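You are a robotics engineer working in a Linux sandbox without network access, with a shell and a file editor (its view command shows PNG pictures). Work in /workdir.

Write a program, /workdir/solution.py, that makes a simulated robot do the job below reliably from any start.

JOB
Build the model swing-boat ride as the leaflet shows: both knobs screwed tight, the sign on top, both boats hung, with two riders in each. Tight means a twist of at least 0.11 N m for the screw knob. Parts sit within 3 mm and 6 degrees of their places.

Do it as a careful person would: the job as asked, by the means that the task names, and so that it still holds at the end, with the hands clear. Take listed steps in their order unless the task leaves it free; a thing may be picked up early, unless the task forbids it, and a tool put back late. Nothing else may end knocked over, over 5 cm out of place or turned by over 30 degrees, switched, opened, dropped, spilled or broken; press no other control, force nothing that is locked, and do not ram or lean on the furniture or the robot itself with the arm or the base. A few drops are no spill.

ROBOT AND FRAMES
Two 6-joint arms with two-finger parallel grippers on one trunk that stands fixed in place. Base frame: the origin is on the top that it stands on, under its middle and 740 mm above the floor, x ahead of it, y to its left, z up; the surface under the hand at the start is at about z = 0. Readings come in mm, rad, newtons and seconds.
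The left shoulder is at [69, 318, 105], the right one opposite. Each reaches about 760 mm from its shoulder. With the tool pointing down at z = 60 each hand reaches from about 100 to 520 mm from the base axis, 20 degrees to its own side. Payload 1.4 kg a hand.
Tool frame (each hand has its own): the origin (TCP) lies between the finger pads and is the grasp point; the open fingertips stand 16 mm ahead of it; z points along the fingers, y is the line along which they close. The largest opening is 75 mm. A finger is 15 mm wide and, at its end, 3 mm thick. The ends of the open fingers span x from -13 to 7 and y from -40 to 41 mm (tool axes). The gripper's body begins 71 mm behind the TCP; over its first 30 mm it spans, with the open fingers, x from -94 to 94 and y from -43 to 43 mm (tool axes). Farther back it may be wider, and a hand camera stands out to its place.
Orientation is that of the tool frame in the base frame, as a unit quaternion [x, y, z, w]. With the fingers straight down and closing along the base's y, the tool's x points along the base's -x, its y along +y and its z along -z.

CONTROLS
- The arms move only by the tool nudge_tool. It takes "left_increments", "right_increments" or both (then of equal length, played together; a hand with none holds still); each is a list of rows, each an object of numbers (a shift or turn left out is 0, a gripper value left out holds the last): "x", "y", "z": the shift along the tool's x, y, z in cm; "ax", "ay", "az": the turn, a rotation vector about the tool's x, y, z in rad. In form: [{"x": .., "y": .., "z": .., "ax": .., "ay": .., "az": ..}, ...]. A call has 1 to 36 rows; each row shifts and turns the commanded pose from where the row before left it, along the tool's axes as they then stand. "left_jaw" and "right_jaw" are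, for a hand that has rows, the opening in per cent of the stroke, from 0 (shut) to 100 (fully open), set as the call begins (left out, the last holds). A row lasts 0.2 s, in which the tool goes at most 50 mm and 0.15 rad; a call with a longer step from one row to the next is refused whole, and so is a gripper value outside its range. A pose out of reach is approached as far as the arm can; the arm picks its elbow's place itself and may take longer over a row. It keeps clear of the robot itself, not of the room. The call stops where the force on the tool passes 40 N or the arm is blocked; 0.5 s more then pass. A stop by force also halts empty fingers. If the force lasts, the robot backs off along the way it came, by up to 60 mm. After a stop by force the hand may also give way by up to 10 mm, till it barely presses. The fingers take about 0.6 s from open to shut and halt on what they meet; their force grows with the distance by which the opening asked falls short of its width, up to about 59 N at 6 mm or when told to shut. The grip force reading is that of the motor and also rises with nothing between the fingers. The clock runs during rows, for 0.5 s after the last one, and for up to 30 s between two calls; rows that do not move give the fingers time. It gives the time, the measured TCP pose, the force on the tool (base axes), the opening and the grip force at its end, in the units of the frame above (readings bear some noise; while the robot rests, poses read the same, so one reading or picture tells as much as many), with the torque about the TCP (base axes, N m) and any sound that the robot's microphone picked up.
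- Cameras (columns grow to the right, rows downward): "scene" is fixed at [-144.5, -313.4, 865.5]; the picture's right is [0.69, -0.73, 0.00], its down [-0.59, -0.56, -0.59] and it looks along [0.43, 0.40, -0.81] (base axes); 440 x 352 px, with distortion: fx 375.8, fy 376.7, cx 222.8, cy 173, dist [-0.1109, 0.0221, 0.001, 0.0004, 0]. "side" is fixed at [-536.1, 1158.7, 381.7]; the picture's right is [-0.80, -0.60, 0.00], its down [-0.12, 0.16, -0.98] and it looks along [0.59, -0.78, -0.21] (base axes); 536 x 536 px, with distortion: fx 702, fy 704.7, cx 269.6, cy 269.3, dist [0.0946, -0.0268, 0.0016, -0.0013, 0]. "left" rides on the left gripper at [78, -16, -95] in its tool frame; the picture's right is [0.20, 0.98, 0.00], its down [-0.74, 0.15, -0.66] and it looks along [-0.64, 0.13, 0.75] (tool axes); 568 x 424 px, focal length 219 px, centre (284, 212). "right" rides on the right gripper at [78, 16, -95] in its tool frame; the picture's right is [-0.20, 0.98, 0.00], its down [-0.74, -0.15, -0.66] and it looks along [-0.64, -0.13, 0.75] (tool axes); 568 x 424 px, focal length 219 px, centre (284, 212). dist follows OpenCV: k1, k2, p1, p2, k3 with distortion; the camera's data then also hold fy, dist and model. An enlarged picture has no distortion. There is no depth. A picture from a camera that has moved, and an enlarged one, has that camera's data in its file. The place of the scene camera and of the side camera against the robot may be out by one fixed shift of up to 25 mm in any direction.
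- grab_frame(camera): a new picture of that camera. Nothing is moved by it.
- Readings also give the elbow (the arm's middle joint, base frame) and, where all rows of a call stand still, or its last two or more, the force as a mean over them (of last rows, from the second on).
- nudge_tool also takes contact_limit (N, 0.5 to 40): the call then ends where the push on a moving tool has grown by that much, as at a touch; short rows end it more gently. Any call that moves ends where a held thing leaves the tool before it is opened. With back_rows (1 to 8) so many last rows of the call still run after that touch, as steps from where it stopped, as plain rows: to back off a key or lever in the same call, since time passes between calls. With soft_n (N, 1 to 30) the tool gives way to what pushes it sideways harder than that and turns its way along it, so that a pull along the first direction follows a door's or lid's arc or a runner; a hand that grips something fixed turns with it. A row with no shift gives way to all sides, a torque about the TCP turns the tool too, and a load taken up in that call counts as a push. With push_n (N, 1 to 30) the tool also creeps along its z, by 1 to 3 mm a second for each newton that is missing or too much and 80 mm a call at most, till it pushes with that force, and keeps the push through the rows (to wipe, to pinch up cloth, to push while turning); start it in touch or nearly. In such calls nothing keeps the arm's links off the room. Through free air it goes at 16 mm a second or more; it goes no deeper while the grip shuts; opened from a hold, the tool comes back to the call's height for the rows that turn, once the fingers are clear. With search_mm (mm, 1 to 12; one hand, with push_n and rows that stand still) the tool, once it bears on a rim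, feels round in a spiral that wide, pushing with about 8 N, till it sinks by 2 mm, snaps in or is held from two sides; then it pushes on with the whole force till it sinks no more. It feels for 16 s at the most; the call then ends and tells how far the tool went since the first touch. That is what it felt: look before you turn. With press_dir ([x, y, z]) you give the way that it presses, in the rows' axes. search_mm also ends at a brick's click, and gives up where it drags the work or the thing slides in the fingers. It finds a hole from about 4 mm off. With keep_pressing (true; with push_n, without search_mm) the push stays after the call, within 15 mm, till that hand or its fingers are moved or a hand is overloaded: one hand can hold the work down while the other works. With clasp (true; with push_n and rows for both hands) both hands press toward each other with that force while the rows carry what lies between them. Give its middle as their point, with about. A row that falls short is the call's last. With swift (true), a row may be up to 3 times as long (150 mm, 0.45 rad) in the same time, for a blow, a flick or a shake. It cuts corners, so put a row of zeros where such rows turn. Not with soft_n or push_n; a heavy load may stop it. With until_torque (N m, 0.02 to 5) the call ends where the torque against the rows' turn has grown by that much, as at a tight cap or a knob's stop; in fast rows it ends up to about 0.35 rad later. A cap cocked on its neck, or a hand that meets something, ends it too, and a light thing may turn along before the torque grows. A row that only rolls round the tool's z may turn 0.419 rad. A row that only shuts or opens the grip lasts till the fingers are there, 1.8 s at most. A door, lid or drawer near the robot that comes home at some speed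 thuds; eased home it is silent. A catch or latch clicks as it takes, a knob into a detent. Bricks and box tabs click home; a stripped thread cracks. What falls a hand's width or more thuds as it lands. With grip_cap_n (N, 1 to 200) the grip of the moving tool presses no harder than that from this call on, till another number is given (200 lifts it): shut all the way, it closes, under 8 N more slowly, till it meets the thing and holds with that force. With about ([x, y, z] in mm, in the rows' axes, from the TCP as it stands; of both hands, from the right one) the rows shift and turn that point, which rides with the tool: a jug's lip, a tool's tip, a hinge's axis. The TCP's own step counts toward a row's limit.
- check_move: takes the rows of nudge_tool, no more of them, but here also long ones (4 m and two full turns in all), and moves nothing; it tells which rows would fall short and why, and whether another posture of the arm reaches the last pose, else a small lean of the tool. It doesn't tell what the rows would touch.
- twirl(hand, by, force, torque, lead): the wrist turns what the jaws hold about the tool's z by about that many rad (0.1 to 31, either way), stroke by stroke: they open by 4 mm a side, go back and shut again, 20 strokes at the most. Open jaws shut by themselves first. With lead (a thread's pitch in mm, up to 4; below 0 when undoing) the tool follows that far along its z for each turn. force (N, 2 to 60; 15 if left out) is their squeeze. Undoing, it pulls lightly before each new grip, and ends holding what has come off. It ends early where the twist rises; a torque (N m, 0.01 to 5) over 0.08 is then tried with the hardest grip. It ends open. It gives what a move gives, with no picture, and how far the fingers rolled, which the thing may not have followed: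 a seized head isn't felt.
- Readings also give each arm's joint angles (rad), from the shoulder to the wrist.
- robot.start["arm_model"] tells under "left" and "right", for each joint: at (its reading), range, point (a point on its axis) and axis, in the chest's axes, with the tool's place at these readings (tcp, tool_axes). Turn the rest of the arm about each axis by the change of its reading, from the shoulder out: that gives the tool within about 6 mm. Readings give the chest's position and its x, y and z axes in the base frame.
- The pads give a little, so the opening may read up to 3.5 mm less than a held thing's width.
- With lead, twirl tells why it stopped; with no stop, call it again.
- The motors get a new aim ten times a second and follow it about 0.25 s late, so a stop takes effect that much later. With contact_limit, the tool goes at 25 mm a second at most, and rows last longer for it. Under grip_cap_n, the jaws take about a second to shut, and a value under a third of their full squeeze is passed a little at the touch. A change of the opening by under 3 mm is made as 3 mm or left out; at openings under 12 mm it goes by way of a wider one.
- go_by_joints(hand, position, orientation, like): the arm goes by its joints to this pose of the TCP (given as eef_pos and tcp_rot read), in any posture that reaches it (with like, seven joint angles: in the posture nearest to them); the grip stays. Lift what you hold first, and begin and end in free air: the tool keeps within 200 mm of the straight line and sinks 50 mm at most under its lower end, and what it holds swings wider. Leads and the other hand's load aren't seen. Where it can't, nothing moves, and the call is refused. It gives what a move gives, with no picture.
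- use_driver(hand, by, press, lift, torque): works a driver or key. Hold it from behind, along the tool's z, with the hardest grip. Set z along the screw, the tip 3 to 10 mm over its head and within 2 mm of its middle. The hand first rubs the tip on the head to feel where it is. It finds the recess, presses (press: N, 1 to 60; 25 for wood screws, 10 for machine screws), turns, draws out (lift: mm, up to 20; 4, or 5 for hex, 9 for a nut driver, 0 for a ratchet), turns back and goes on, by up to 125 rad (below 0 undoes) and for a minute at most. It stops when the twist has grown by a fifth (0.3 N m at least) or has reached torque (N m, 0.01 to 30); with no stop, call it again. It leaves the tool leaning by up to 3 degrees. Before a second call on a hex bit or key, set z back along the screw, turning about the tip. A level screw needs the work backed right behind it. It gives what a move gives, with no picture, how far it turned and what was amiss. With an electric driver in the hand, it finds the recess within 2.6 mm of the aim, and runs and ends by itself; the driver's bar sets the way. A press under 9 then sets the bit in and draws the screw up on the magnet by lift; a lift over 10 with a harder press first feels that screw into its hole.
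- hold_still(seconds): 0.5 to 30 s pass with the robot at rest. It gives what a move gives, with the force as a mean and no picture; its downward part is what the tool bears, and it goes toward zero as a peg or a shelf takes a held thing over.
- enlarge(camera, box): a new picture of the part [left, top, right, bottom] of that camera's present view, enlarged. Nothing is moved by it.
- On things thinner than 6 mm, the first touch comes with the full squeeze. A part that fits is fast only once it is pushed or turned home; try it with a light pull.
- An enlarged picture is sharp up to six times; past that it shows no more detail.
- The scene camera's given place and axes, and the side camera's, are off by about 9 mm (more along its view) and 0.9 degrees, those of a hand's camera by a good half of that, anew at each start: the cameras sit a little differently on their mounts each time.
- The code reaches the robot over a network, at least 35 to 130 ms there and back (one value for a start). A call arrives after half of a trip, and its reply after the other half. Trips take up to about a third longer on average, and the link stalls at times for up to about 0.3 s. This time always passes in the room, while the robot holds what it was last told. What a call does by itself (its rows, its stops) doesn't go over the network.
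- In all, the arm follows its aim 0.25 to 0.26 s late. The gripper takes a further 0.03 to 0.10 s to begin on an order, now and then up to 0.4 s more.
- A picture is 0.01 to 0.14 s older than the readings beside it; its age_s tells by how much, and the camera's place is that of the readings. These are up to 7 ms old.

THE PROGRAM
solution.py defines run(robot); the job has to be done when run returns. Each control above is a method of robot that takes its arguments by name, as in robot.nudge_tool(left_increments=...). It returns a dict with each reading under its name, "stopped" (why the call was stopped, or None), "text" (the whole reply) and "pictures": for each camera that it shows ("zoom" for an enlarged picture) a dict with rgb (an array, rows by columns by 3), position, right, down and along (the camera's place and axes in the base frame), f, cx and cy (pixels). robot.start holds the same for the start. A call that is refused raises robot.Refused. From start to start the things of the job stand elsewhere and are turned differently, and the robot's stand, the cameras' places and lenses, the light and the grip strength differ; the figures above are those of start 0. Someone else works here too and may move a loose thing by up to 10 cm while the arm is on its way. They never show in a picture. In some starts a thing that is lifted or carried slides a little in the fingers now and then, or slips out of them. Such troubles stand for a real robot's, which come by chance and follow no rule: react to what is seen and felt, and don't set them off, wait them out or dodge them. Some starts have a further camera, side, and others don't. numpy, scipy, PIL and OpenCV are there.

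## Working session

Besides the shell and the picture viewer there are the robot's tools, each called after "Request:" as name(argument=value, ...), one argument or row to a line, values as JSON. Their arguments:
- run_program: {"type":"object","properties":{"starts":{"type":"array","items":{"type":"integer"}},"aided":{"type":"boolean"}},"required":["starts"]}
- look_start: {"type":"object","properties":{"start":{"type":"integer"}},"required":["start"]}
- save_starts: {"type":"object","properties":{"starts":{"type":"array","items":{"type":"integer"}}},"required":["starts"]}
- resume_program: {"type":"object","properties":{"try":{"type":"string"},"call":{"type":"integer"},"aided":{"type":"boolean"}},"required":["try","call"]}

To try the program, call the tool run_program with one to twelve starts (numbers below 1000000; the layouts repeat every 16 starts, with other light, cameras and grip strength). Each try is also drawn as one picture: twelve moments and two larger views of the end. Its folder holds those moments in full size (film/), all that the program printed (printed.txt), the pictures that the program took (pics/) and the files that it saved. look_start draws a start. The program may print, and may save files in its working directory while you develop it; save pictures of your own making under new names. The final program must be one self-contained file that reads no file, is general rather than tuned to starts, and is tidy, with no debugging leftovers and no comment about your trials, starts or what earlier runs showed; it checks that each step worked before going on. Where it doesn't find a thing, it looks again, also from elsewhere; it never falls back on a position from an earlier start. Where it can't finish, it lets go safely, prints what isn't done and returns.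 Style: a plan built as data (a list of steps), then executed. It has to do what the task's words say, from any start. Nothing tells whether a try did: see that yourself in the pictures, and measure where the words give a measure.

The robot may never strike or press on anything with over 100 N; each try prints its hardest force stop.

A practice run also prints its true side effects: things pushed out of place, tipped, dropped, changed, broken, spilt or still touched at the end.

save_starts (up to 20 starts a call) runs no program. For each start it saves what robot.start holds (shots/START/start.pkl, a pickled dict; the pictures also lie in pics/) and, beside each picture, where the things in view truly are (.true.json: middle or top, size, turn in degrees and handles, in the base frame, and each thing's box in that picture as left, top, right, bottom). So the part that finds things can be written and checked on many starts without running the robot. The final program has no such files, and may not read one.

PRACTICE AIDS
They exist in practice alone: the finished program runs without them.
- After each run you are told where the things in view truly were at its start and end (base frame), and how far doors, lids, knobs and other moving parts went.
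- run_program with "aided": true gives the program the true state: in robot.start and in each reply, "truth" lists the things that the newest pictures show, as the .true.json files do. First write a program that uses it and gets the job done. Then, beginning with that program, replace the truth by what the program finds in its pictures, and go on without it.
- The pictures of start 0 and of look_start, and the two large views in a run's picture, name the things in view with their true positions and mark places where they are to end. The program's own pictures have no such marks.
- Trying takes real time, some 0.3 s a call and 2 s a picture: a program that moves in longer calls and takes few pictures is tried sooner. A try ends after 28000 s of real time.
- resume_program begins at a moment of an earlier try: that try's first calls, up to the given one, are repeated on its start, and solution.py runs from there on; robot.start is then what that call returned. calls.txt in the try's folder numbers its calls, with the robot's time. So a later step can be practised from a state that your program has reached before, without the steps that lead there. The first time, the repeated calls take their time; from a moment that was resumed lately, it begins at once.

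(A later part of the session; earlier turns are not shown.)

```bash
cd /workdir/dev; cat p6_arm.py p7_plan.py p8_act.py
```

```text
# ---------------------------------------------------------------- the arms

STROKE = 75.0
OFFSET_DOUBT = np.radians([2.5, 0.6, 0.7, 2.5, 1.3, 1.4])
SLACK = np.radians([0.14, 0.03, 0.0, 0.03, 0.075, 0.055])
SAG = np.radians([0, 0.2, -0.05, 0.33, 0.7, 0]) / 100
FRICTION = np.radians([0.27, 0.6, 0.5, 0.5, 0.4, 0.37])
STIFFNESS = 1000 * np.array([80, 80, 80, 12, 10, 10])
GRIPPER_MIDDLE = (-40, 0, -90)
ELBOW_LIMIT = np.radians(152)
ROW_KEYS = ("x", "y", "z", "ax", "ay", "az")


class Arm:
    """An arm's readings, its last command, and where its tool truly is by the errors learnt from pictures."""

    def __init__(self, world, name, start):
        self.world, self.name = world, name
        self.kin = Kinematics(start["arm_model"][name], start["chest position"])
        self.kin.high[2] = min(self.kin.high[2], ELBOW_LIMIT)
        self.mount = Body(world, "mount", None, None, pose(self.kin.points[0]), spread(10, 6, 4, 0.4, 1.2))
        self.offsets, self.stray = world.grow(OFFSET_DOUBT), world.grow(np.zeros(6))
        self.q, self.slack, self.band = None, np.zeros(6), FRICTION
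        self.cache, self.viewed, self.held, self.grip = (None, None), np.eye(4), None, None
        self.fingers = [Body(world, "finger", finger_shape(side), self, np.eye(4), spread()) for side in SIDES]
        self.read(start)
        self.command = self.aim = self.q
        lens = start["pictures"][name]
        mounted = inverse(self.kin.forward(self.q)[0]) @ camera_pose(lens)
        self.camera = Body(world, "camera", camera_shape(), self, mounted, spread(4, 4, 9, 0.6, 0.6, 0.6))
        self.camera.gains = np.ones(3)
        self.lens = Picture(lens, self.camera)
        self.palm = Body(world, "palm", palm_shape(), self, np.eye(4), spread())

    def read(self, reply):
        T = pose(reply[self.name + "_eef_pos"], Rotation.from_quat(reply[self.name + "_tcp_rot"]).as_matrix())
        q = self.kin.solve(T)
        if q is None:
            q = np.array(reply[self.name + "_joint angles"])[JOINTS]
        if self.q is not None and abs(q - self.q).max() > 0.002:
            self.slack = np.clip(self.slack - (q - self.q), -SLACK, SLACK)
            self.forget(0.08, min(0.9, np.exp(-4 * abs(q - self.q).max())))
        self.q, self.width = q, reply[self.name + "_gripper_width"]
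        self.force = np.array(reply[self.name + "_contact_force"])
        self.grip_force = reply[self.name + "_finger_force"]
        for finger, side in zip(self.fingers, SIDES):
            finger.local = shift(y=side * self.width / 2)

    @contextlib.contextmanager
    def supposing(self, q):
        """Within this, the arm counts as standing in another posture."""
        actual, self.q = self.q, q
        try:
            yield
        finally:
            self.q = actual

    def forget(self, degrees, kept=0.0):
        """Lets the joints' passing errors fade; new ones of this size take their place."""
        world, slots = self.world, self.stray
        world.state[slots] *= kept
        world.doubt[slots, :] *= kept
        world.doubt[:, slots] *= kept
        world.doubt[slots, slots] += np.eye(6) * np.radians(degrees) ** 2 * (1 - kept ** 2)

    def error(self, q):
        """True less read joint angles, leaving out what passes."""
        return self.world.state[self.offsets] - SAG * self.kin.jacobian(q, None, GRIPPER_MIDDLE)[2]

    def frames(self):
        key = self.q.tobytes() + self.world.state[self.mount.slots.start:self.stray.stop].tobytes() + self.mount.local.tobytes()
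        if self.cache[0] != key:
            self.cache = key, self.chain(self.q, self.slack + self.world.state[self.stray])
        return self.cache[1]

    def chain(self, q, passing=0.0):
        """True tool pose, joint axes and joint points at these readings."""
        T, axes, points = self.kin.forward(q + self.error(q) + passing)
        M = self.mount.pose @ shift(*-self.kin.points[0])
        return M @ T, axes @ M[:3, :3].T, apply(M, points)

    @property
    def pose(self):
        return self.frames()[0]

    def motions(self):
        _, axes, points = self.frames()
        G = self.mount.motions()
        G[:, self.offsets] = G[:, self.stray] = np.vstack([np.cross(points, axes).T, axes.T])
        return G

    def carrier(self):
        return self

    def joints_for(self, T):
        """Readings at which the tool truly stands at T; None out of reach."""
        q = self.kin.solve(pose(self.kin.points[0]) @ inverse(self.mount.pose) @ T)
        return None if q is None else q - self.error(q)

    def joints_near(self, T):
        """The same for a pose close by, where the errors just seen still hold."""
        there, here = self.joints_for(T), self.joints_for(self.pose)
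        if there is None or here is None:
            raise Setback(f"the {self.name} arm is out of reach")
        return self.q + there - here

    def lead(self, force, point):
        """How far the command has to lead the soft joints for a point riding on the tool to push with this force."""
        return force @ self.kin.jacobian(self.q, None, apply(inverse(self.pose), point))[:3] / STIFFNESS

    def rows(self, commands):
        """Rows of nudge_tool that lead the command through these joint angles."""
        rows = []
        for q in np.clip(commands, self.kin.low + 0.012, self.kin.high - 0.012):
            A, B = self.kin.forward(self.command)[0], self.kin.forward(q)[0]
            way, self.command = gap(A, B), q
            count = int(max(np.linalg.norm(way[:3]) / 48, np.linalg.norm(way[3:]) / 0.145)) + 1
            for k in range(count):
                step = inverse(between(A, B, k / count)) @ between(A, B, (k + 1) / count)
                rows.append(dict(zip(ROW_KEYS, np.r_[step[:3, 3] / 10, turn_of(step)].tolist())))
        return rows

    def balls(self, q):
        """Centres and radii of balls that cover the arm (first rows) and the gripper (last four)."""
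        T, _, points = self.kin.forward(q)
        joints = np.vstack([points[0] * [1, 1, 0], points[1:4], apply(T, self.kin.wrist)])
        links = [np.linspace(a, b, count, endpoint=False) for a, b, count in zip(joints, joints[1:], (2, 6, 6, 2))]
        gripper = apply(T, [(-44, 0, -150), (-44, 0, -80), (-8, 0, -18), (88, 0, -112)])
        return np.vstack([*links, gripper]), np.r_[50, 50, [36] * 14, 38, 76, 64, 36]

    def posted(self, azimuth, radius, height, tilt, roll=0):
        """A tool pose given round the arm's own base."""
        foot = pose(self.kin.points[0] * [1, 1, 0]) @ spin(Z, azimuth)
        return foot @ tool_pose((radius, 0, height), 0, tilt) @ spin(Z, roll)

    def levers(self, q):
        """About how far (mm) the hand goes for a radian of each joint."""
        return np.linalg.norm(self.kin.jacobian(q)[:3], axis=0) * 0.6 + 60


# ---------------------------------------------------------------- planning

MAST = np.linspace((0, 0, 0), (-90, 15, 300), 8), 45.0
ARMS_APART = 15


class Setback(Exception):
    """A step did not work out; the message says how."""


# A family of grips: the point of the thing that the pads close on, `bite` mm ahead of the TCP; the tool's azimuths and
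# tilts; the thing's width there, the openings for letting go and for taking; the height to come from; and a merit.
Hold = collections.namedtuple("Hold", "point azimuths tilts bite width release opening hover merit", defaults=[0])
ALL_ROUND = range(0, 360, 10)
HOLDS = {
    "base": [Hold((side * 115.7, 0, 17), (90, 270), range(-20, 41, 10), 11, 18.6, 27, 29, 35) for side in SIDES],
    "frame": [Hold((0, 0, 124), (0, 180), range(-30, 51, 5), 6, 27, 40, 46, 35),
              Hold((0, 0, 124), (90, 270), range(0, 51, 5), 6, 11.6, 26, 32, 35, -1)],
    "beam": [Hold((0, 0, 0), (0, 180), range(-35, 51, 5), 8, 18, 34, 40, 30)],
    "knob": [Hold((0, 0, 15), ALL_ROUND, range(0, 46, 5), 8, 26, 38, 46, 32)],
    "sign": [Hold((0, 0, 20), (0, 180), range(-35, 56, 5), 4, 6, 26, 30, 36)],
    "boat": [Hold((0, 0, 128), (90, 270), range(-35, 66, 5), 10, 7.6, 15.5, 28, 30)],
    "hung boat": [Hold((0, y, z), (90, 270), range(-50, 66, 5), 12, 7.6, 17, 17, 18) for y, z in ((0, 129), (-12, 122))],
    "rider": [Hold((0, 0, 14), ALL_ROUND, range(-15, 16, 5), 11, 18, 27, 38, 42)],
}


class Grip:
    """One way to hold a thing; pose is the tool's in the thing's axes."""

    def __init__(self, hold, azimuth, tilt):
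        self.point, self.azimuth, self.tilt = np.array(hold.point, float), azimuth, tilt
        self.width, self.release, self.opening, self.hover = hold.width, hold.release, hold.opening, hold.hover
        self.pose = tool_pose(hold.point, azimuth, tilt) @ shift(z=-hold.bite)
        self.merit = hold.merit - abs(tilt) / 70


def grips_for(kind):
    return [Grip(hold, azimuth, tilt) for hold in HOLDS[kind] for azimuth in hold.azimuths for tilt in hold.tilts]


def between_balls(centres, radii, other_centres, other_radii):
    return (np.linalg.norm(centres[:, None] - other_centres, axis=2) - radii[:, None] - other_radii).min()


class Space:
    """The free room round one arm, with the things (and the other arm, if given) standing as they do now."""

    def __init__(self, arm, other, fixtures, skip=()):
        self.arm = arm
        bodies = [body for body in arm.world.bodies if body.shape and body.found and body not in skip
                  and body.carrier() in (None, other)]
        self.obstacles = [(body.shape, body.pose) for body in bodies] + fixtures
        self.middles = np.array([apply(T, shape.middle) for shape, T in self.obstacles])
        self.radii = np.array([shape.radius for shape, _ in self.obstacles])
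        centres, radii = other.balls(other.q) if other else (np.zeros((0, 3)), np.zeros(0))
        self.robot = np.vstack([centres, MAST[0]]), np.r_[radii + ARMS_APART, np.full(len(MAST[0]), MAST[1])]
        self.load = arm.held and arm.held not in skip and (arm.held.shape, arm.held.local)

    def hand_room(self, T, width, cap):
        arm = self.arm
        moving = [(finger.shape, shift(y=side * width / 2)) for finger, side in zip(arm.fingers, SIDES)]
        moving += [(arm.palm.shape, np.eye(4)), (arm.camera.shape, arm.camera.local)] + ([self.load] if self.load else [])
        for shape, local in moving:
            A = T @ local
            gaps = np.linalg.norm(self.middles - apply(A, shape.middle), axis=1) - self.radii - shape.radius
            for k in np.flatnonzero(gaps < cap):
                cap = apart(*self.obstacles[k], shape, A, cap)
                if cap <= 0:
                    return cap
        return cap

    def arm_room(self, q):
        """Distance of the arm from the robot's other parts and of its links from the things."""
        centres, radii = self.arm.balls(q)
        room = min(between_balls(centres[2:], radii[2:], *self.robot),
                   between_balls(centres[-4:], radii[-4:], centres[:7], radii[:7]), 30)
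        links = centres[3:-4]
        for k in np.flatnonzero(np.linalg.norm(self.middles[:, None] - links, axis=2).min(1) < self.radii + 50):
            shape, T = self.obstacles[k]
            room = min(room, shape.distance(apply(inverse(T), links), 70) - 40)
        return room

    def room(self, q, width, cap):
        if self.arm.kin.room(q) < 0.015:
            return -5.0
        cap = min(cap, self.arm_room(q))
        return cap if cap <= 0 else self.hand_room(self.arm.chain(q)[0], width, cap)

    def passable(self, a, b, width, margin):
        """Whether the straight way between two postures keeps the margin."""
        length = abs(b - a) @ self.arm.levers(a)
        done = 0.0
        while done < length:
            room = self.room(a + (b - a) * done / length, width, margin + 20)
            if room < margin:
                return False
            done += max(5.0, 1.5 * (room - margin / 2))
        return True

    def route(self, goal, width):
        """Postures that lead from the present one to the goal; two trees grow toward each other."""
        kin = self.arm.kin
        start = np.clip(self.arm.q, kin.low + 0.02, kin.high - 0.02)
        ends = min(self.room(q, width, 25) for q in (start, goal))
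        if ends <= 0:
            raise Setback(f"the {self.arm.name} arm has no room")
        random = np.random.default_rng(0)
        for margin in (min(14.0, 0.8 * ends), min(7.0, 0.6 * ends)):
            trees = [[start]], [[goal]]
            if self.passable(start, goal, width, margin):
                return [goal]
            for trial in range(250):
                own, other = trees[trial % 2], trees[1 - trial % 2]
                path = own[random.integers(len(own))]
                T = self.arm.chain(path[-1])[0]
                step = random.normal([0, 0, 60], [45, 45, 40]) * random.uniform(0.4, 1.6)
                q = self.arm.joints_for(pose(step) @ T @ spin(Y, -random.uniform(-10, 25)))
                if q is None:
                    continue
                q = np.clip(q, kin.low + 0.06, kin.high - 0.06)
                if self.room(q, width, margin + 1) < margin or not self.passable(path[-1], q, width, margin):
                    continue
                own.append(path + [q])
                for meeting in sorted(other, key=lambda p: -self.arm.chain(p[-1])[0][2, 3])[:2]:
                    if self.passable(q, meeting[-1], width, margin):
                        whole = own[-1] + meeting[::-1]
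                        return self.shortened(whole[::-1] if trial % 2 else whole, width, margin)[1:]
        raise Setback(f"the {self.arm.name} arm finds no free way")

    def shortened(self, path, width, margin):
        for skip in range(len(path) - 2, 0, -1):
            if self.passable(path[skip - 1], path[skip + 1], width, margin):
                del path[skip]
        return path

    def merit(self, poses, widths, least):
        """How good a series of tool poses is by its room, or None where one can't be taken."""
        postures = [self.arm.joints_for(T) for T in poses]
        joint_room = min(self.arm.kin.room(q) for q in postures)
        if joint_room < 0.05 * least:
            return None
        room = 8.0
        for q, width in zip(postures, widths):
            room = self.room(q, width, room)
            if room < least:
                return None
        stretch = max(0.0, 0.9 - min(q[2] for q in postures))
        return np.log(room) + np.log(min(joint_room, 0.22)) / 2 - stretch


# ---------------------------------------------------------------- moving and looking

FULL_GRIP = 200
STANDING = spread(1, 1, 0.05, 0.02, 0.02, 1)


class Hands:
    """The robot's controls, wrapped so that every reply and picture goes into the world's state."""

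    def __init__(self, robot):
        self.robot, self.world, self.shapes = robot, World(), kit_shapes()
        self.left, self.right = self.arms = [Arm(self.world, name, robot.start) for name in ("left", "right")]
        for kind, count in KIT.items():
            for _ in range(count):
                Body(self.world, kind, self.shapes[kind], None, np.eye(4), spread()).found = False
        self.base = next(body for body in self.world.bodies if body.kind == "base")
        self.fixtures = [(Shape([box((-400, 900), (-1100, 1100), (-50, 0), "")], spacing=300), np.eye(4))]

    def things(self, *kinds):
        return [body for body in self.world.bodies if body.found and body.kind in (kinds or self.shapes)]

    def missing(self):
        return [body for body in self.world.bodies if not body.found]

    def other(self, arm):
        return self.arms[arm is self.arms[0]]

    def space(self, arm, skip=(), alone=False):
        return Space(arm, None if alone else self.other(arm), self.fixtures, skip)

    def call(self, control, **arguments):
        try:
            reply = getattr(self.robot, control)(**arguments)
        except self.robot.Refused as refusal:
            for arm in self.arms:
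                arm.command = arm.aim = arm.q
            raise Setback(f"a move was refused: {refusal}") from refusal
        for arm in self.arms:
            arm.read(reply)
        return reply

    def send(self, arm, commands, **options):
        """Leads the arm's command through these joint angles, a row each."""
        rows = arm.rows(commands)
        for first in range(0, len(rows), 36):
            reply = self.call("nudge_tool", **{arm.name + "_increments": rows[first:first + 36]}, **options)
            if reply["stopped"] or any("out of reach" in key for key in reply):
                arm.command = arm.aim = arm.q
                raise Setback(f"the {arm.name} arm stopped: {reply['stopped'] or 'out of reach'}")
        arm.aim = arm.q

    def follow(self, arm, postures, pace=30.0, free=True):
        """Goes through the postures at about `pace` mm a row; each joint's command leads by its friction."""
        commands, here, aim = [], arm.q, arm.q if free else arm.aim
        for q in postures:
            rates = [arm.kin.jacobian(p) @ (q - aim) for p in (aim, q, (aim + q) / 2)]
            far = max(max(np.linalg.norm(rate[:3]), 300 * np.linalg.norm(rate[3:])) for rate in rates)
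            step = q - here
            way = np.sign(step) * (abs(step) > 0.001)
            commands += list(np.linspace(aim, q, int(far / pace) + 2)[1:] + way * arm.band)
            here = aim = q
        self.send(arm, commands)
        arm.aim, short = aim, (arm.command - way * arm.band - arm.q) * (abs(step) > 0.002)
        if free and abs(short).max() > 0.03:
            arm.command = arm.command - short
        elif free:
            arm.command = arm.command - 0.4 * short
            arm.band = np.clip(arm.band + 0.1 * short * way * (abs(step) > 0.01), 0.3 * FRICTION, 2 * FRICTION)

    def glide(self, arm, T, pace=6.0, free=True):
        """Takes the tool straight to a pose nearby."""
        start, step = arm.pose, gap(arm.pose, T)
        count = int(max(np.linalg.norm(step[:3]) / 15, np.linalg.norm(step[3:]) / 0.1)) + 1
        self.follow(arm, [arm.joints_near(between(start, T, (k + 1) / count)) for k in range(count)], pace, free)

    def travel(self, arm, T, skip=()):
        goal = arm.joints_for(T)
        if arm.kin.room(goal) < 0.015:
            raise Setback(f"the {arm.name} arm can't reach there")
        route = self.space(arm, skip).route(goal, arm.width)
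        before = ([arm.q] + route)[-2]
        near = 45 / max(abs(goal - before) @ arm.levers(goal), 45)
        if near < 1 or len(route) > 1:
            self.follow(arm, route[:-1] + [goal + (before - goal) * min(near, 0.9)])
        self.follow(arm, [goal], 12)

    def jaw(self, arm, opening, cap=FULL_GRIP):
        self.send(arm, [arm.command], grip_cap_n=cap, **{arm.name + "_jaw": float(np.clip(100 * opening / STROKE, 0, 100))})

    def view(self, arm):
        arm.viewed = arm.pose
        return Picture(self.robot.grab_frame(camera=arm.name)["pictures"][arm.name], arm.camera)

    def zoom(self, arm, point, radius):
        """An enlarged picture of a ball round a point."""
        seen, size = apply(inverse(arm.camera.pose), point), arm.lens.size
        half = size / size[1] * np.clip(radius * arm.lens.f / max(seen[2], 40), size[1] / 12, 150)
        middle = np.clip(arm.lens.project(seen), half, size - half)
        frame = np.r_[middle - half, middle + half].round().astype(int).tolist()
        return Picture(self.robot.enlarge(camera=arm.name, box=frame)["pictures"]["zoom"], arm.camera)

    def study(self, pictures, extra=()):
        """Updates the world from pictures; gives how well each thing in view matched."""
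        return self.world.fit(pictures, self.things() + list(extra))
```

```bash
cd /workdir/dev; cat p8a_find.py p8b_scout.py
```

```text
# ---------------------------------------------------------------- finding things

KIT = {"base": 1, "board": 2, "frame": 2, "beam": 1, "boat": 2, "knob": 2, "rider": 4, "sign": 1}
# Kind: search step (mm), step and span of its turn (degrees), the colour that gives it away.
SEARCH = {"base": (8, 5, 180, "lawn"), "board": (10, 5, 180, "wood"), "frame": (4, 8, 180, "red"),
          "beam": (4, 3, 180, "yellow"), "boat": (4, 8, 180, "orange"), "knob": (3, 360, 360, "blue"),
          "sign": (3, 10, 180, "white"), "rider": (2.5, 360, 360, "blue")}
FLAT = "base", "board"
SURE = 0.58, 0.72
AREA = (60, 560), (-440, 760)


def grid(step, area=AREA):
    return np.stack(np.meshgrid(*(np.arange(low, high, step) for low, high in area)), -1).reshape(-1, 2)


class Skin:
    """Points spread evenly over a shape's coloured faces, with their normals and colours."""

    def __init__(self, shape):
        count = 900 if shape.radius > 130 else 260
        solids = [solid for solid in shape.solids if solid.colour in COLOURS]
        triangles = np.vstack([solid.triangles for solid in solids])
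        areas = np.linalg.norm(np.cross(triangles[:, 1] - triangles[:, 0], triangles[:, 2] - triangles[:, 0]), axis=1)
        pick = np.searchsorted(np.cumsum(areas) / areas.sum(), (np.arange(count) + 0.5) / count)
        a, b = np.sqrt(np.arange(count) * 0.7549 % 1), np.arange(count) * 0.5698 % 1
        points = np.einsum("nk,nkj->nj", np.c_[1 - a, a * (1 - b), a * b], triangles[pick])
        normals = np.vstack([solid.normals for solid in solids])[pick]
        colours = np.concatenate([[solid.colour] * len(solid.triangles) for solid in solids])[pick]
        bare = np.all([solid.depth(points + 0.3 * normals) > 0 for solid in shape.solids], axis=0)
        self.points, self.normals, self.colours = points[bare], normals[bare], colours[bare]


def shadow(picture, scene):
    """Marks the pixels that the shapes cover."""
    covered = np.zeros(picture.size[::-1], np.uint8)
    for shape, T in scene:
        for solid in shape.solids:
            corners = apply(T, solid.corners)
            if corners[:, 2].max() > 20:
                pixels = picture.project(np.maximum(corners, [-np.inf, -np.inf, 8]))
                cv2.fillConvexPoly(covered, cv2.convexHull(pixels.round().astype(np.int32)), 1)
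    return covered


def floor_points(picture, height):
    """Where each pixel's ray meets a level plane (far away where it doesn't)."""
    C = picture.camera.pose
    rays = picture.rays(grid(1, [(0, size) for size in picture.size])) @ C[:3, :3].T
    return (C[:3, 3] + rays * (height - C[2, 3]) / np.minimum(rays[:, 2:], -1e-3)).reshape(*picture.size[::-1], 3)


class Evidence:
    """What one picture's colours say for and against a kind of thing standing somewhere."""

    def __init__(self, picture, shape, covering, boards):
        self.picture, self.skin, self.view = picture, Skin(shape), inverse(picture.camera.pose)
        self.names, self.layers = np.unique(self.skin.colours, return_inverse=True)
        cover, wood = (shadow(picture, [(body.shape, self.view @ body.pose) for body in bodies]) for bodies in (covering, boards))
        levels = [cv2.morphologyEx(likeness(picture.rgb, name), cv2.MORPH_CLOSE, np.ones((5, 5))) for name in self.names]
        levels = np.array([cv2.GaussianBlur(level, (0, 0), 1.0) for level in levels])
        telling = np.array([wood | (name != "white") for name in self.names]) * (1 - cover)
        worth = 0.6 * levels + 1.4 * np.max(levels * telling, axis=0) - 0.8 + 1e-4
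        self.worth = np.pad(worth * telling, ((0, 0), (1, 1), (1, 1)))

    def read(self, points, layers):
        """Above 0 for each point that has its colour, below 0 if not; 0 where the picture tells nothing."""
        seen = apply(self.view, points)
        pixels = np.clip(self.picture.project(seen) + 1.5, 0, self.picture.size + 1).astype(int)
        return self.worth[layers, pixels[..., 1], pixels[..., 0]] * (seen[..., 2] > 30)

    def weigh(self, spots, T):
        """For the thing at T, shifted to each spot: its matching area, that as a share, and the share in view."""
        points, normals = apply(T, self.skin.points), self.skin.normals @ T[:3, :3].T
        facing = np.maximum(unit(self.picture.camera.pose[:3, 3] - spots - points.mean(0)) @ normals.T, 0)
        used = facing.max(0) > 0
        facing, worth = facing[:, used], self.read(spots[:, None] + points[used], self.layers[used])
        matching, whole = np.sum(facing * worth, 1), facing.sum(1)
        return matching, matching / whole, np.sum(facing * (worth != 0), 1) / whole


class Finder(Hands):
    """Finds the kit's things in the hands' pictures."""

    def calibrate(self, picture, arm):
        """Learns a camera's colour cast from the grey table, and from the fingers where it sits on its hand."""
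        spots, rgb = floor_points(picture, 0)[..., :2], picture.rgb
        table = np.all((spots > np.array(AREA)[:, 0]) & (spots < np.array(AREA)[:, 1] - [100, 0]), axis=2)
        table &= (np.ptp(rgb, axis=2) < 0.33 * rgb.max(2)) & (rgb.max(2) > 0.35) & (rgb.max(2) < 0.9)
        if table.sum() > 2000:
            gains = np.clip(GREY / np.median(rgb[table] / rgb[table][:, 1:2], axis=0), 0.8, 1.25)
            arm.camera.gains, picture.rgb = arm.camera.gains * gains, (rgb * gains).astype(np.float32)
        start, fits = self.world.save(), []
        for ahead in (-12, 0, 12, 20):
            self.world.restore(start)
            arm.camera.local = arm.camera.local @ shift(z=ahead)
            fits.append((sum(self.world.fit([picture], arm.fingers).values()), self.world.save()))
        self.world.restore(max(fits, key=lambda fit: fit[0])[1])

    def floor(self, spots):
        """Height of what a thing would stand on at each spot (x, y)."""
        heights = np.zeros(len(spots))
        for body in self.things(*FLAT):
            local = apply(inverse(body.pose), np.c_[spots, heights])
            heights[np.all(abs(local[:, :2]) < body.shape.high[:2], axis=1)] = body.shape.high[2]
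        return heights

    def evidence(self, picture, body):
        covering = [other for other in self.world.bodies if other.shape and other.found and other is not body
                    and (other.kind not in FLAT or other.kind == body.kind)]
        return Evidence(picture, body.shape, covering, self.things(*FLAT))

    def guesses(self, picture, body, area):
        """Poses at which a thing would cover patches of its own colours, the best first."""
        shape, (step, turn_step, span, telltale) = body.shape, SEARCH[body.kind]
        evidence, spots = self.evidence(picture, body), grid(step, area)
        spots = np.c_[spots, self.floor(spots) * (body.kind not in FLAT)]
        if body.kind not in FLAT:
            spots = spots[np.linalg.norm(spots - picture.camera.pose[:3, 3], axis=1) < 2.5 * picture.f]
            spots = spots[(spots[:, 2] > 0) | (len(self.things("board")) == KIT["board"])]
        middle = next(solid for solid in shape.solids if solid.colour == telltale).middle
        rest = shift(z=14) if body.kind == "beam" else np.eye(4)
        rest = pose(-apply(rest, middle) * [1, 1, 0]) @ rest
        near = np.c_[circle(4, 4), np.zeros(4)] + apply(rest, middle)
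        spots = spots[evidence.read(spots[:, None] + near, list(evidence.names).index(telltale)).max(1) > 0]
        if not len(spots):
            return []
        rests = [spin(Z, yaw) @ rest for yaw in range(-180, span - 180, turn_step)]
        matching, share, shown = np.transpose([evidence.weigh(spots, T) for T in rests], (1, 0, 2))
        matching[(share < 0.35 * shown) | (shown < 0.55)], found = 0, []
        while matching.max() > 0 and len(found) < 3:
            way, k = np.unravel_index(matching.argmax(), matching.shape)
            found.append(pose(spots[k]) @ rests[way])
            matching[:, np.linalg.norm(spots - spots[k], axis=1) < 0.7 * shape.radius] = 0
        return found

    def adopt(self, picture, body, guess, least, anew=True):
        """Tries a thing at a guessed pose; it stays there if its outline then matches the picture's edges this well."""
        world, start, fits = self.world, self.world.save(), []
        if anew and any(apart(other.shape, other.pose, body.shape, shift(z=6) @ guess, 5) < -4 for other in self.things()
                        if other is not body and (other.kind in FLAT) == (body.kind in FLAT)):
            return False
        natural = body.pose if body.found else spin(Z, -90)
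        ways = sorted((guess, guess @ spin(Z, 180)), key=lambda T: -T[:3, 0] @ natural[:3, 0])
        for T in ways if body.kind == "boat" else ways[:1]:
            if anew:
                body.put(None, T, spread(60, 60, 3 if body.kind == "beam" else 0.05, 0.02, 0.02, 15), pose(T[:3, 3]))
            body.found = True
            world.anchor(picture, body, T, SEARCH[body.kind][0] * (1 if body.kind in FLAT else 0.6))
            fits.append((world.fit([picture], [body]).get(body, 0), world.save()))
            world.restore(start)
        match, fitted = fits[-1] if fits[-1][0] > fits[0][0] + 0.1 else fits[0]
        world.restore(fitted if match > least else start)
        if match > least:
            body.sightings = 1
        return match > least

    def discover(self, picture, kinds):
        """Looks through a picture for the things of these kinds that are not yet found."""
        for kind in kinds:
            for body in [body for body in self.world.bodies if body.kind == kind and not body.found]:
                if not any(self.adopt(picture, body, T, SURE[kind in FLAT]) for T in self.guesses(picture, body, AREA)):
                    break

    def confirm(self, picture, body, match):
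        """Where a thing matched poorly, seeks it round its place; it counts as lost if its colours are gone from there."""
        if match > SURE[body.kind in FLAT] - 0.1:
            body.sightings += 1
            return
        _, (share,), (shown,) = self.evidence(picture, body).weigh(np.zeros((1, 3)), body.pose)
        if shown < 0.6 or np.linalg.norm((inverse(picture.camera.pose) @ body.pose)[:3, 3]) > 2.3 * picture.f:
            return
        area = np.clip(body.pose[:2, 3:] + [-125, 125], *np.array(AREA).T[..., None])
        least = max(SURE[body.kind in FLAT], match + 0.15)
        if not any(self.adopt(picture, body, T, least) for T in self.guesses(picture, body, area)):
            body.found = share > -0.15 * shown and (match > 0.3 or body.sightings > 1)


# ---------------------------------------------------------------- choosing where to look from

STANCES = (190, 205, 15), (250, 215, 20), (220, 290, 35)
POSTS = (220, 230, 30), (290, 190, 30), (300, 270, 30), (370, 160, 30), (380, 240, 30)
ELBOW_ROOM = ARMS_APART + 35
PARKED = {"left": (80, 230, 250, 30), "right": (-50, 230, 250, 30)}


class Scout(Finder):
    """Takes the hands' cameras to where they show the most."""

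    def rise(self, arm):
        T = arm.pose
        across = np.cross(unit((T[:3, 3] - arm.kin.points[0]) * [1, 1, 0]), Z)
        self.follow(arm, [arm.joints_for(pose(T[:3, 3] + Z * up, turn(across * np.radians(tilt)) @ T[:3, :3]))
                          for up, tilt in ((20, 0), (50, 8), (80, 18), (115, 30))], 15)

    def park(self, arm):
        self.travel(arm, arm.posted(*PARKED[arm.name]))

    def make_way(self, arm, poses):
        """Parks the other arm if it stands near any of these tool poses."""
        other = self.other(arm)
        if min(between_balls(*arm.balls(arm.joints_near(T)), *other.balls(other.q)) for T in poses) < ELBOW_ROOM:
            self.park(other)

    def sight(self, arm, points):
        """How well (0 to 1) the hand's camera shows each point."""
        C = arm.camera.pose
        seen = apply(inverse(C), points)
        distance = np.linalg.norm(seen, axis=1)
        clear = arm.lens.holds(arm.lens.project(seen), 22) & (seen[:, 2] > 30)
        clear[clear] = cast(unit(seen[clear]), self.world.scene(C))[0] > distance[clear] - 6
        return clear * np.minimum(350 / distance, 1) ** 2

    def vantages(self, arm, worth, stances):
        """Free poses round the arm's own base, each with what its view is worth, the best first."""
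        space, rated = self.space(arm), []
        for azimuth, stance, roll in itertools.product(range(-60, 76, 15), stances, (0, -35, 35, -70, 70)):
            T = arm.posted(azimuth, *stance, roll)
            q = arm.joints_for(T)
            if arm.kin.room(q) > 0.04:
                with arm.supposing(q):
                    rated.append((worth(arm) * (1 - abs(roll) / 700), T, q))
        rated.sort(key=lambda entry: -entry[0])
        return ((value, T) for value, T, q in rated if space.room(q, arm.width, 17) >= 16)

    def views(self, arms, interest, most):
        """Yields an arm and its picture from one vantage after another; interest rates spots (x, y) on the table."""
        cells, visited = grid(30), []
        points, fresh = np.c_[cells, np.full(len(cells), BASE_TOP + 3)], np.ones(len(cells))
        for _ in range(most):
            weights = interest(cells) * fresh
            wanted = weights > 0
            worth = lambda arm: self.sight(arm, points[wanted]) @ weights[wanted]
            offers = [(value, T, arm) for arm in arms for value, T in itertools.islice(
                (offer for offer in self.vantages(arm, worth, STANCES)
                 if all(np.linalg.norm(gap(offer[1], old) * [1, 1, 1, 150, 150, 150]) > 80 for old in visited)), 1)]
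            if not offers:
                return
            _, T, arm = max(offers, key=lambda offer: offer[0])
            visited.append(T)
            self.travel(arm, T)
            fresh *= 1 - 0.75 * self.sight(arm, points)
            yield arm, self.view(arm)

    def post(self, poses, point, radius):
        """Takes the right hand's camera to where it will show the left hand's work at these poses from another side."""
        left, right = self.arms
        postures = [left.joints_near(T) for T in poses]
        centres, radii = (np.concatenate(parts) for parts in zip(*map(left.balls, postures)))
        with left.supposing(postures[0]):
            edges = np.vstack([apply(body.pose, body.shape.points) for body in self.things()])
            edges = edges[np.linalg.norm(edges - point, axis=1) < radius]
            edges, own = edges[::len(edges) // 50 + 1], unit(point - left.camera.pose[:3, 3])

            def worth(arm):
                if between_balls(centres, radii, *arm.balls(arm.q)) < ELBOW_ROOM:
                    return -1.0
                return self.sight(arm, edges).mean() * np.linalg.norm(np.cross(own, unit(point - arm.camera.pose[:3, 3])))

            present = worth(right)
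            best, T = next(self.vantages(right, worth, POSTS), (0, right.posted(*PARKED["right"])))
        if present < 0.8 * best:
            self.travel(right, T)

    def cover(self, bodies, cells, margin=10):
        """Which spots lie under or beside these things."""
        near = np.zeros(len(cells), bool)
        for body in bodies:
            local = apply(inverse(body.pose), np.c_[cells, np.zeros(len(cells))])[:, :2]
            near |= np.all(abs(local) < body.shape.high[:2] + margin, axis=1)
        return near

    def interest(self, cells):
        """Where a look may help: at things seen only once, and wherever a missing thing could be."""
        weights = 3.0 * self.cover([body for body in self.things() if body.sightings < 2], cells, 25)
        if len(self.things("board")) < KIT["board"]:
            weights += 0.5 * ~self.cover(self.things(*FLAT), cells) * (abs(cells[:, 0] - 310) < 170)
        for body in self.missing():
            last_seen = np.linalg.norm(cells - body.pose[:2, 3], axis=1) < 110
            weights += (0.05 + (last_seen if body.sightings else self.cover(self.things("board"), cells))) / len(self.missing())
        return weights

    def scan(self, picture, extra=()):
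        """Follows the known things in a picture, mends those that don't match, and finds new ones."""
        match = self.study([picture], extra)
        for body in self.things():
            if body in match and body.parent is None:
                self.confirm(picture, body, match[body])
        self.discover(picture, KIT)

    def search(self, most):
        """Looks from one place after another, till every thing has been seen twice."""
        for arm, picture in self.views(self.arms, self.interest, most):
            self.scan(picture, arm.fingers)
            if sum(body.sightings > 1 for body in self.things()) == sum(KIT.values()):
                break

    def survey(self):
        """Learns both arms' errors on the base, then finds every thing of the kit."""
        left, right, base = self.left, self.right, self.base
        for arm in self.arms:
            self.rise(arm)
        self.fixtures.append((Shape([box((200, 900), (-500, 900), (0, 175), "")], spacing=100), np.eye(4)))
        between_arms = lambda cells: np.exp(-np.sum(((cells - [280, 180]) / [130, 170]) ** 2, 1))
        on_base = lambda cells: self.cover([base], cells, 25)
        for arm, interest in ((left, between_arms), (right, on_base)):
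            for count, (_, picture) in enumerate(self.views([arm], interest, 6)):
                if count == 0:
                    self.calibrate(picture, arm)
                if any(self.adopt(picture, base, T, 0.72, arm is left) for T in self.guesses(picture, base, AREA)):
                    break
            else:
                raise Setback(f"the {arm.name} camera does not find the base")
            for _, picture in self.views([left], on_base, 2) if arm is left else [(arm, picture)]:
                self.scan(picture, arm.fingers)
        self.search(14)
        if len(self.things("board")) < KIT["board"]:
            raise Setback("the boards with the parts are not found")
        far = max(apply(board.pose, board.shape.corners)[:, 0].max() for board in self.things("board"))
        self.fixtures[-1] = Shape([box((0, 100), (-250, 600), (0, 300), "")], spacing=100), shift(far + 10) @ spin(Y, 25)
```

```bash
cd /workdir/dev; cat p9_steps.py
```

```text
# ---------------------------------------------------------------- handling the parts

IN_HAND = spread(0.8, 0.3, 0.8, 0.5, 0.6, 0.5)
CREEP = spread(0.8, 0.12, 0.8, 0.25, 0.7, 0.25)
SLID = spread(2.5, 0.2, 2.5, 0.5, 3.5, 0.5)
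TURNS = {"frame": (0, 180), "beam": (0, 180), "sign": (0,), "boat": (0,), "knob": ALL_ROUND, "rider": ALL_ROUND}
SEEN = 0.35


def upright(T, height):
    return shift(*T[:2, 3], height) @ spin(Z, heading(T))


class Handler(Scout):
    """Picks things up and lets them go."""

    def look(self, arms, point, radius):
        """Looks closely at a spot; a camera that has moved far also takes in its whole view."""
        pictures = [self.view(arm) for arm in arms if np.linalg.norm(gap(arm.viewed, arm.pose) * [1, 1, 1, 200, 200, 200]) > 25]
        return self.study(pictures + [self.zoom(arm, point, radius) for arm in arms])

    def watch(self, point, radius, shaken=0.0, slide=CREEP):
        """Looks with both hands at a spot, after a move in which the held thing may have slid or touched."""
        arm = self.left
        if arm.held:
            arm.held.loosen(slide * (0.5 + 2 * shaken), arm.pose)
        if shaken:
            arm.forget(0.2 * shaken)
            self.base.loosen(STANDING * shaken)
        return self.look(self.arms, point, radius)

    def ends(self, arm, thing, stations):
        """The merit of each grip with which the arm can have the thing at the stations and let go at the first."""
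        space, merits = self.space(arm, [thing], True), {}
        for grip in grips_for(thing.kind):
            merit = space.merit([T @ grip.pose for T in stations], [grip.release] + [grip.width] * (len(stations) - 1), 1.0)
            if merit is not None:
                merits[grip.azimuth, grip.tilt] = merit
        return merits

    def choose(self, arm, thing, T, ends):
        """The best grip for taking the thing from the pose T to one of the ends; None if there is none."""
        space, rated = self.space(arm, [thing], True), {}
        for grip in grips_for(thing.kind):
            keys = [((grip.azimuth + turned) % 360, grip.tilt) for turned in TURNS[thing.kind]]
            if any(key in ends for key in keys):
                merit = space.merit([shift(z=up) @ T @ grip.pose for up in (0, grip.hover)], [grip.opening] * 2, 1.0)
                if merit is not None:
                    rated[grip] = merit + grip.merit + max(ends[key] for key in keys if key in ends)
        return max(rated, key=rated.get, default=None)

    def turned(self, arm, stations):
        """The turn about its own axis in which the held thing is best brought to the stations."""
        space, rated = self.space(arm, [arm.held], True), {}
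        for width in (arm.grip.release, arm.width):
            for turned in TURNS[arm.held.kind]:
                poses = [T @ spin(Z, turned) @ inverse(arm.held.local) for T in stations]
                merit = space.merit(poses, [width] + [arm.width] * (len(poses) - 1), 0.4)
                if merit is not None:
                    rated[turned] = merit
            if rated:
                return spin(Z, max(rated, key=rated.get))
        raise Setback(f"the {arm.held.kind} can't be brought to its place as it is held")

    def check(self, arm, thing, planned):
        """Makes sure, in the hand's whole view, that a thing still stands about where it was planned for."""
        self.scan(self.view(arm))
        turns_matter = len(TURNS.get(thing.kind, ())) < 3
        if not thing.found or np.linalg.norm(gap(planned, thing.pose) * [1, 1, 1, 60, 60, 60 * turns_matter]) > 18:
            raise Setback(f"the {thing.kind} is not where it was")

    def reach(self, arm, thing, grip):
        """Brings the open fingers round the thing from above, making sure that it is still there."""
        over = lambda height: shift(z=height) @ thing.pose @ grip.pose
        hover, planned = grip.hover, thing.pose
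        self.make_way(arm, [over(hover), over(0)])
        self.jaw(arm, grip.opening)
        self.travel(arm, over(hover))
        self.check(arm, thing, planned)
        for height, lower in ((hover, hover / 3), (hover / 3, 0), (0, 0)):
            if self.look([arm], apply(thing.pose, grip.point), 40).get(thing, 0) < SEEN:
                self.check(arm, thing, planned)
            if np.linalg.norm(gap(arm.pose, over(height))[:3]) > (4 if height else 1.5):
                self.glide(arm, over(height))
            if height:
                self.glide(arm, over(lower))

    def grasp(self, arm, thing, grip):
        self.reach(arm, thing, grip)
        self.jaw(arm, 0)
        if not grip.width - 4 < arm.width < grip.width + 2:
            self.jaw(arm, grip.opening)
            thing.found = False
            raise Setback(f"the fingers missed the {thing.kind}")
        off = apply(inverse(arm.pose) @ thing.pose, grip.point)[1]
        thing.put(arm, arm.pose @ shift(y=-off) @ inverse(arm.pose) @ thing.pose, IN_HAND, arm.pose)
        arm.held, arm.grip = thing, grip

    def pick(self, arm, thing, grip):
        self.grasp(arm, thing, grip)
        self.glide(arm, shift(z=grip.hover) @ arm.pose, 4)
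        thing.loosen(SLID * 0.6, arm.pose)
        self.look([arm], apply(thing.pose, thing.shape.middle), thing.shape.radius)

    def carry(self, arm, T, pace=6.0, free=True):
        """Takes the held thing straight to a pose nearby."""
        self.glide(arm, T @ inverse(arm.held.local), pace, free)

    def lean_to(self, arm, *poses, pace=2.5):
        """Aims the held thing at these poses in turn; it stays behind where it meets something."""
        self.follow(arm, [arm.joints_near(T @ inverse(arm.held.local)) for T in poses], pace, False)

    def settle(self, arm, T, point, tolerance, tries=5):
        """Brings the held thing to a pose, till its point is within the tolerance (mm across, mm up, degrees turned)."""
        for _ in range(tries):
            miss = apply(arm.held.pose, point) - apply(T, point)
            turned = np.degrees(gap(T, arm.held.pose)[5])
            if np.all(abs(np.r_[np.linalg.norm(miss[:2]), miss[2], turned]) < tolerance):
                break
            self.carry(arm, T)

    def stir(self, arm, T, force, sway, twist):
        """Pushes the held thing down toward a pose while it sways (mm) and twists (degrees) less and less."""
        lead, commands = arm.lead(-force * Z, T[:3, 3]), []
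        for row in range(30):
            size, phase = min(1, (row + 1) / 3, (29 - row) / 12), 2 * np.pi * row
            stirred = T @ shift(size * sway * np.sin(phase / 7), size * sway * np.sin(phase / 9.5))
            q = arm.joints_near(stirred @ spin(Z, size * twist * np.sin(phase / 8.2)) @ inverse(arm.held.local))
            commands.append(q + lead * min(1, (row + 2) / 18))
        self.send(arm, commands)

    def let_go(self, arm, parent, T, doubt):
        """Stops pushing and opens the fingers; the thing is then taken to stand at T, on this parent."""
        self.send(arm, [(arm.command + arm.q) / 2, arm.q])
        arm.held.put(parent, T, doubt)
        arm.held = None
        self.jaw(arm, arm.grip.release)

    def withdraw(self, arm):
        """Takes the open fingers clear of what they stand round."""
        space, T = self.space(arm), arm.pose

        def worth(end):
            rooms = [space.room(arm.joints_for(between(T, end, k / 4)), arm.width, 14) for k in range(1, 5)]
            return 3 * min(rooms) + sum(rooms) - 10 * np.linalg.norm(gap(T, end)[3:])

        self.glide(arm, max((shift(z=up) @ T @ shift(z=-back) @ spin(Y, -tilt)
                             for up, back in ((0, 38), (18, 26), (30, 12), (38, 0), (-8, 38)) for tilt in (0, 8, 16, -8)),
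                            key=worth))

    def free_spots(self, thing, arms):
        """Poses at which a thing can stand by itself, those that lie best for these arms first."""
        cells, footprint = grid(20), circle(np.linalg.norm(thing.shape.high[:2]) + 5, 8)
        floors = np.array([self.floor(cells + corner) for corner in footprint])
        outward = [cells - arm.kin.points[0, :2] for arm in arms]
        cost = sum((np.linalg.norm(way, axis=1) - 380) ** 2 for way in outward)
        others = [(body.shape, body.pose) for body in self.things() if body is not thing and body.kind != "board"]
        for k in np.argsort(cost):
            facing = np.degrees(np.mean([np.arctan2(*way[k, ::-1]) for way in outward]))
            T = shift(*cells[k], floors[0, k] - thing.shape.low[2]) @ spin(Z, facing - 90)
            if np.ptp(floors[:, k]) == 0 and all(apart(*other, thing.shape, T, 40) >= 40 for other in others + self.fixtures[1:]):
                yield T

    def stand(self, arm, T):
        """Sets the held thing down at a pose."""
        thing, T = arm.held, T @ self.turned(arm, [T, shift(z=25) @ T])
        self.make_way(arm, [T @ inverse(thing.local)])
        self.travel(arm, shift(z=25) @ T @ inverse(thing.local))
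        thing.loosen(SLID, arm.pose)
        for height in (7, -1.5):
            self.look([arm], T[:3, 3] + 15 * Z, 60)
            self.carry(arm, shift(z=height) @ T, 3, height > 0)
        self.let_go(arm, None, upright(thing.pose, T[2, 3]), STANDING * 2.5)
        self.withdraw(arm)
        self.scan(self.view(arm))

    def put_down(self, arm):
        for T in itertools.islice(self.free_spots(arm.held, [arm]), 0, 60, 3):
            with contextlib.suppress(Setback):
                if arm.held:
                    self.stand(arm, T)

    def relay(self, thing, ends):
        """The right arm stands a thing where the left one can take it from."""
        left, right = self.arms
        for T in itertools.islice(self.free_spots(thing, self.arms), 40):
            if self.choose(left, thing, T, ends):
                grip = self.choose(right, thing, thing.pose, self.ends(right, thing, [T, shift(z=25) @ T]))
                if grip:
                    self.pick(right, thing, grip)
                    return self.stand(right, T)
        raise Setback(f"no hand can take the {thing.kind}")

    def fetch(self, kind, stations):
        """The left hand takes a loose thing of this kind so that it can bring it to the stations."""
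        loose = sorted((thing for thing in self.things(kind) if thing.parent is None),
                       key=lambda thing: np.linalg.norm(gap(thing.pose, stations[0])[:3]))
        if not loose:
            raise Setback(f"no loose {kind} is found")
        ends = self.ends(self.left, loose[0], stations)
        if not ends:
            raise Setback(f"the place of the {kind} is out of reach")
        for relayed in (False, True):
            if relayed:
                self.relay(loose[0], ends)
            for thing in loose:
                grip = self.choose(self.left, thing, thing.pose, ends)
                if grip:
                    return self.pick(self.left, thing, grip)
        raise Setback(f"the left hand can't take the {kind}")
```

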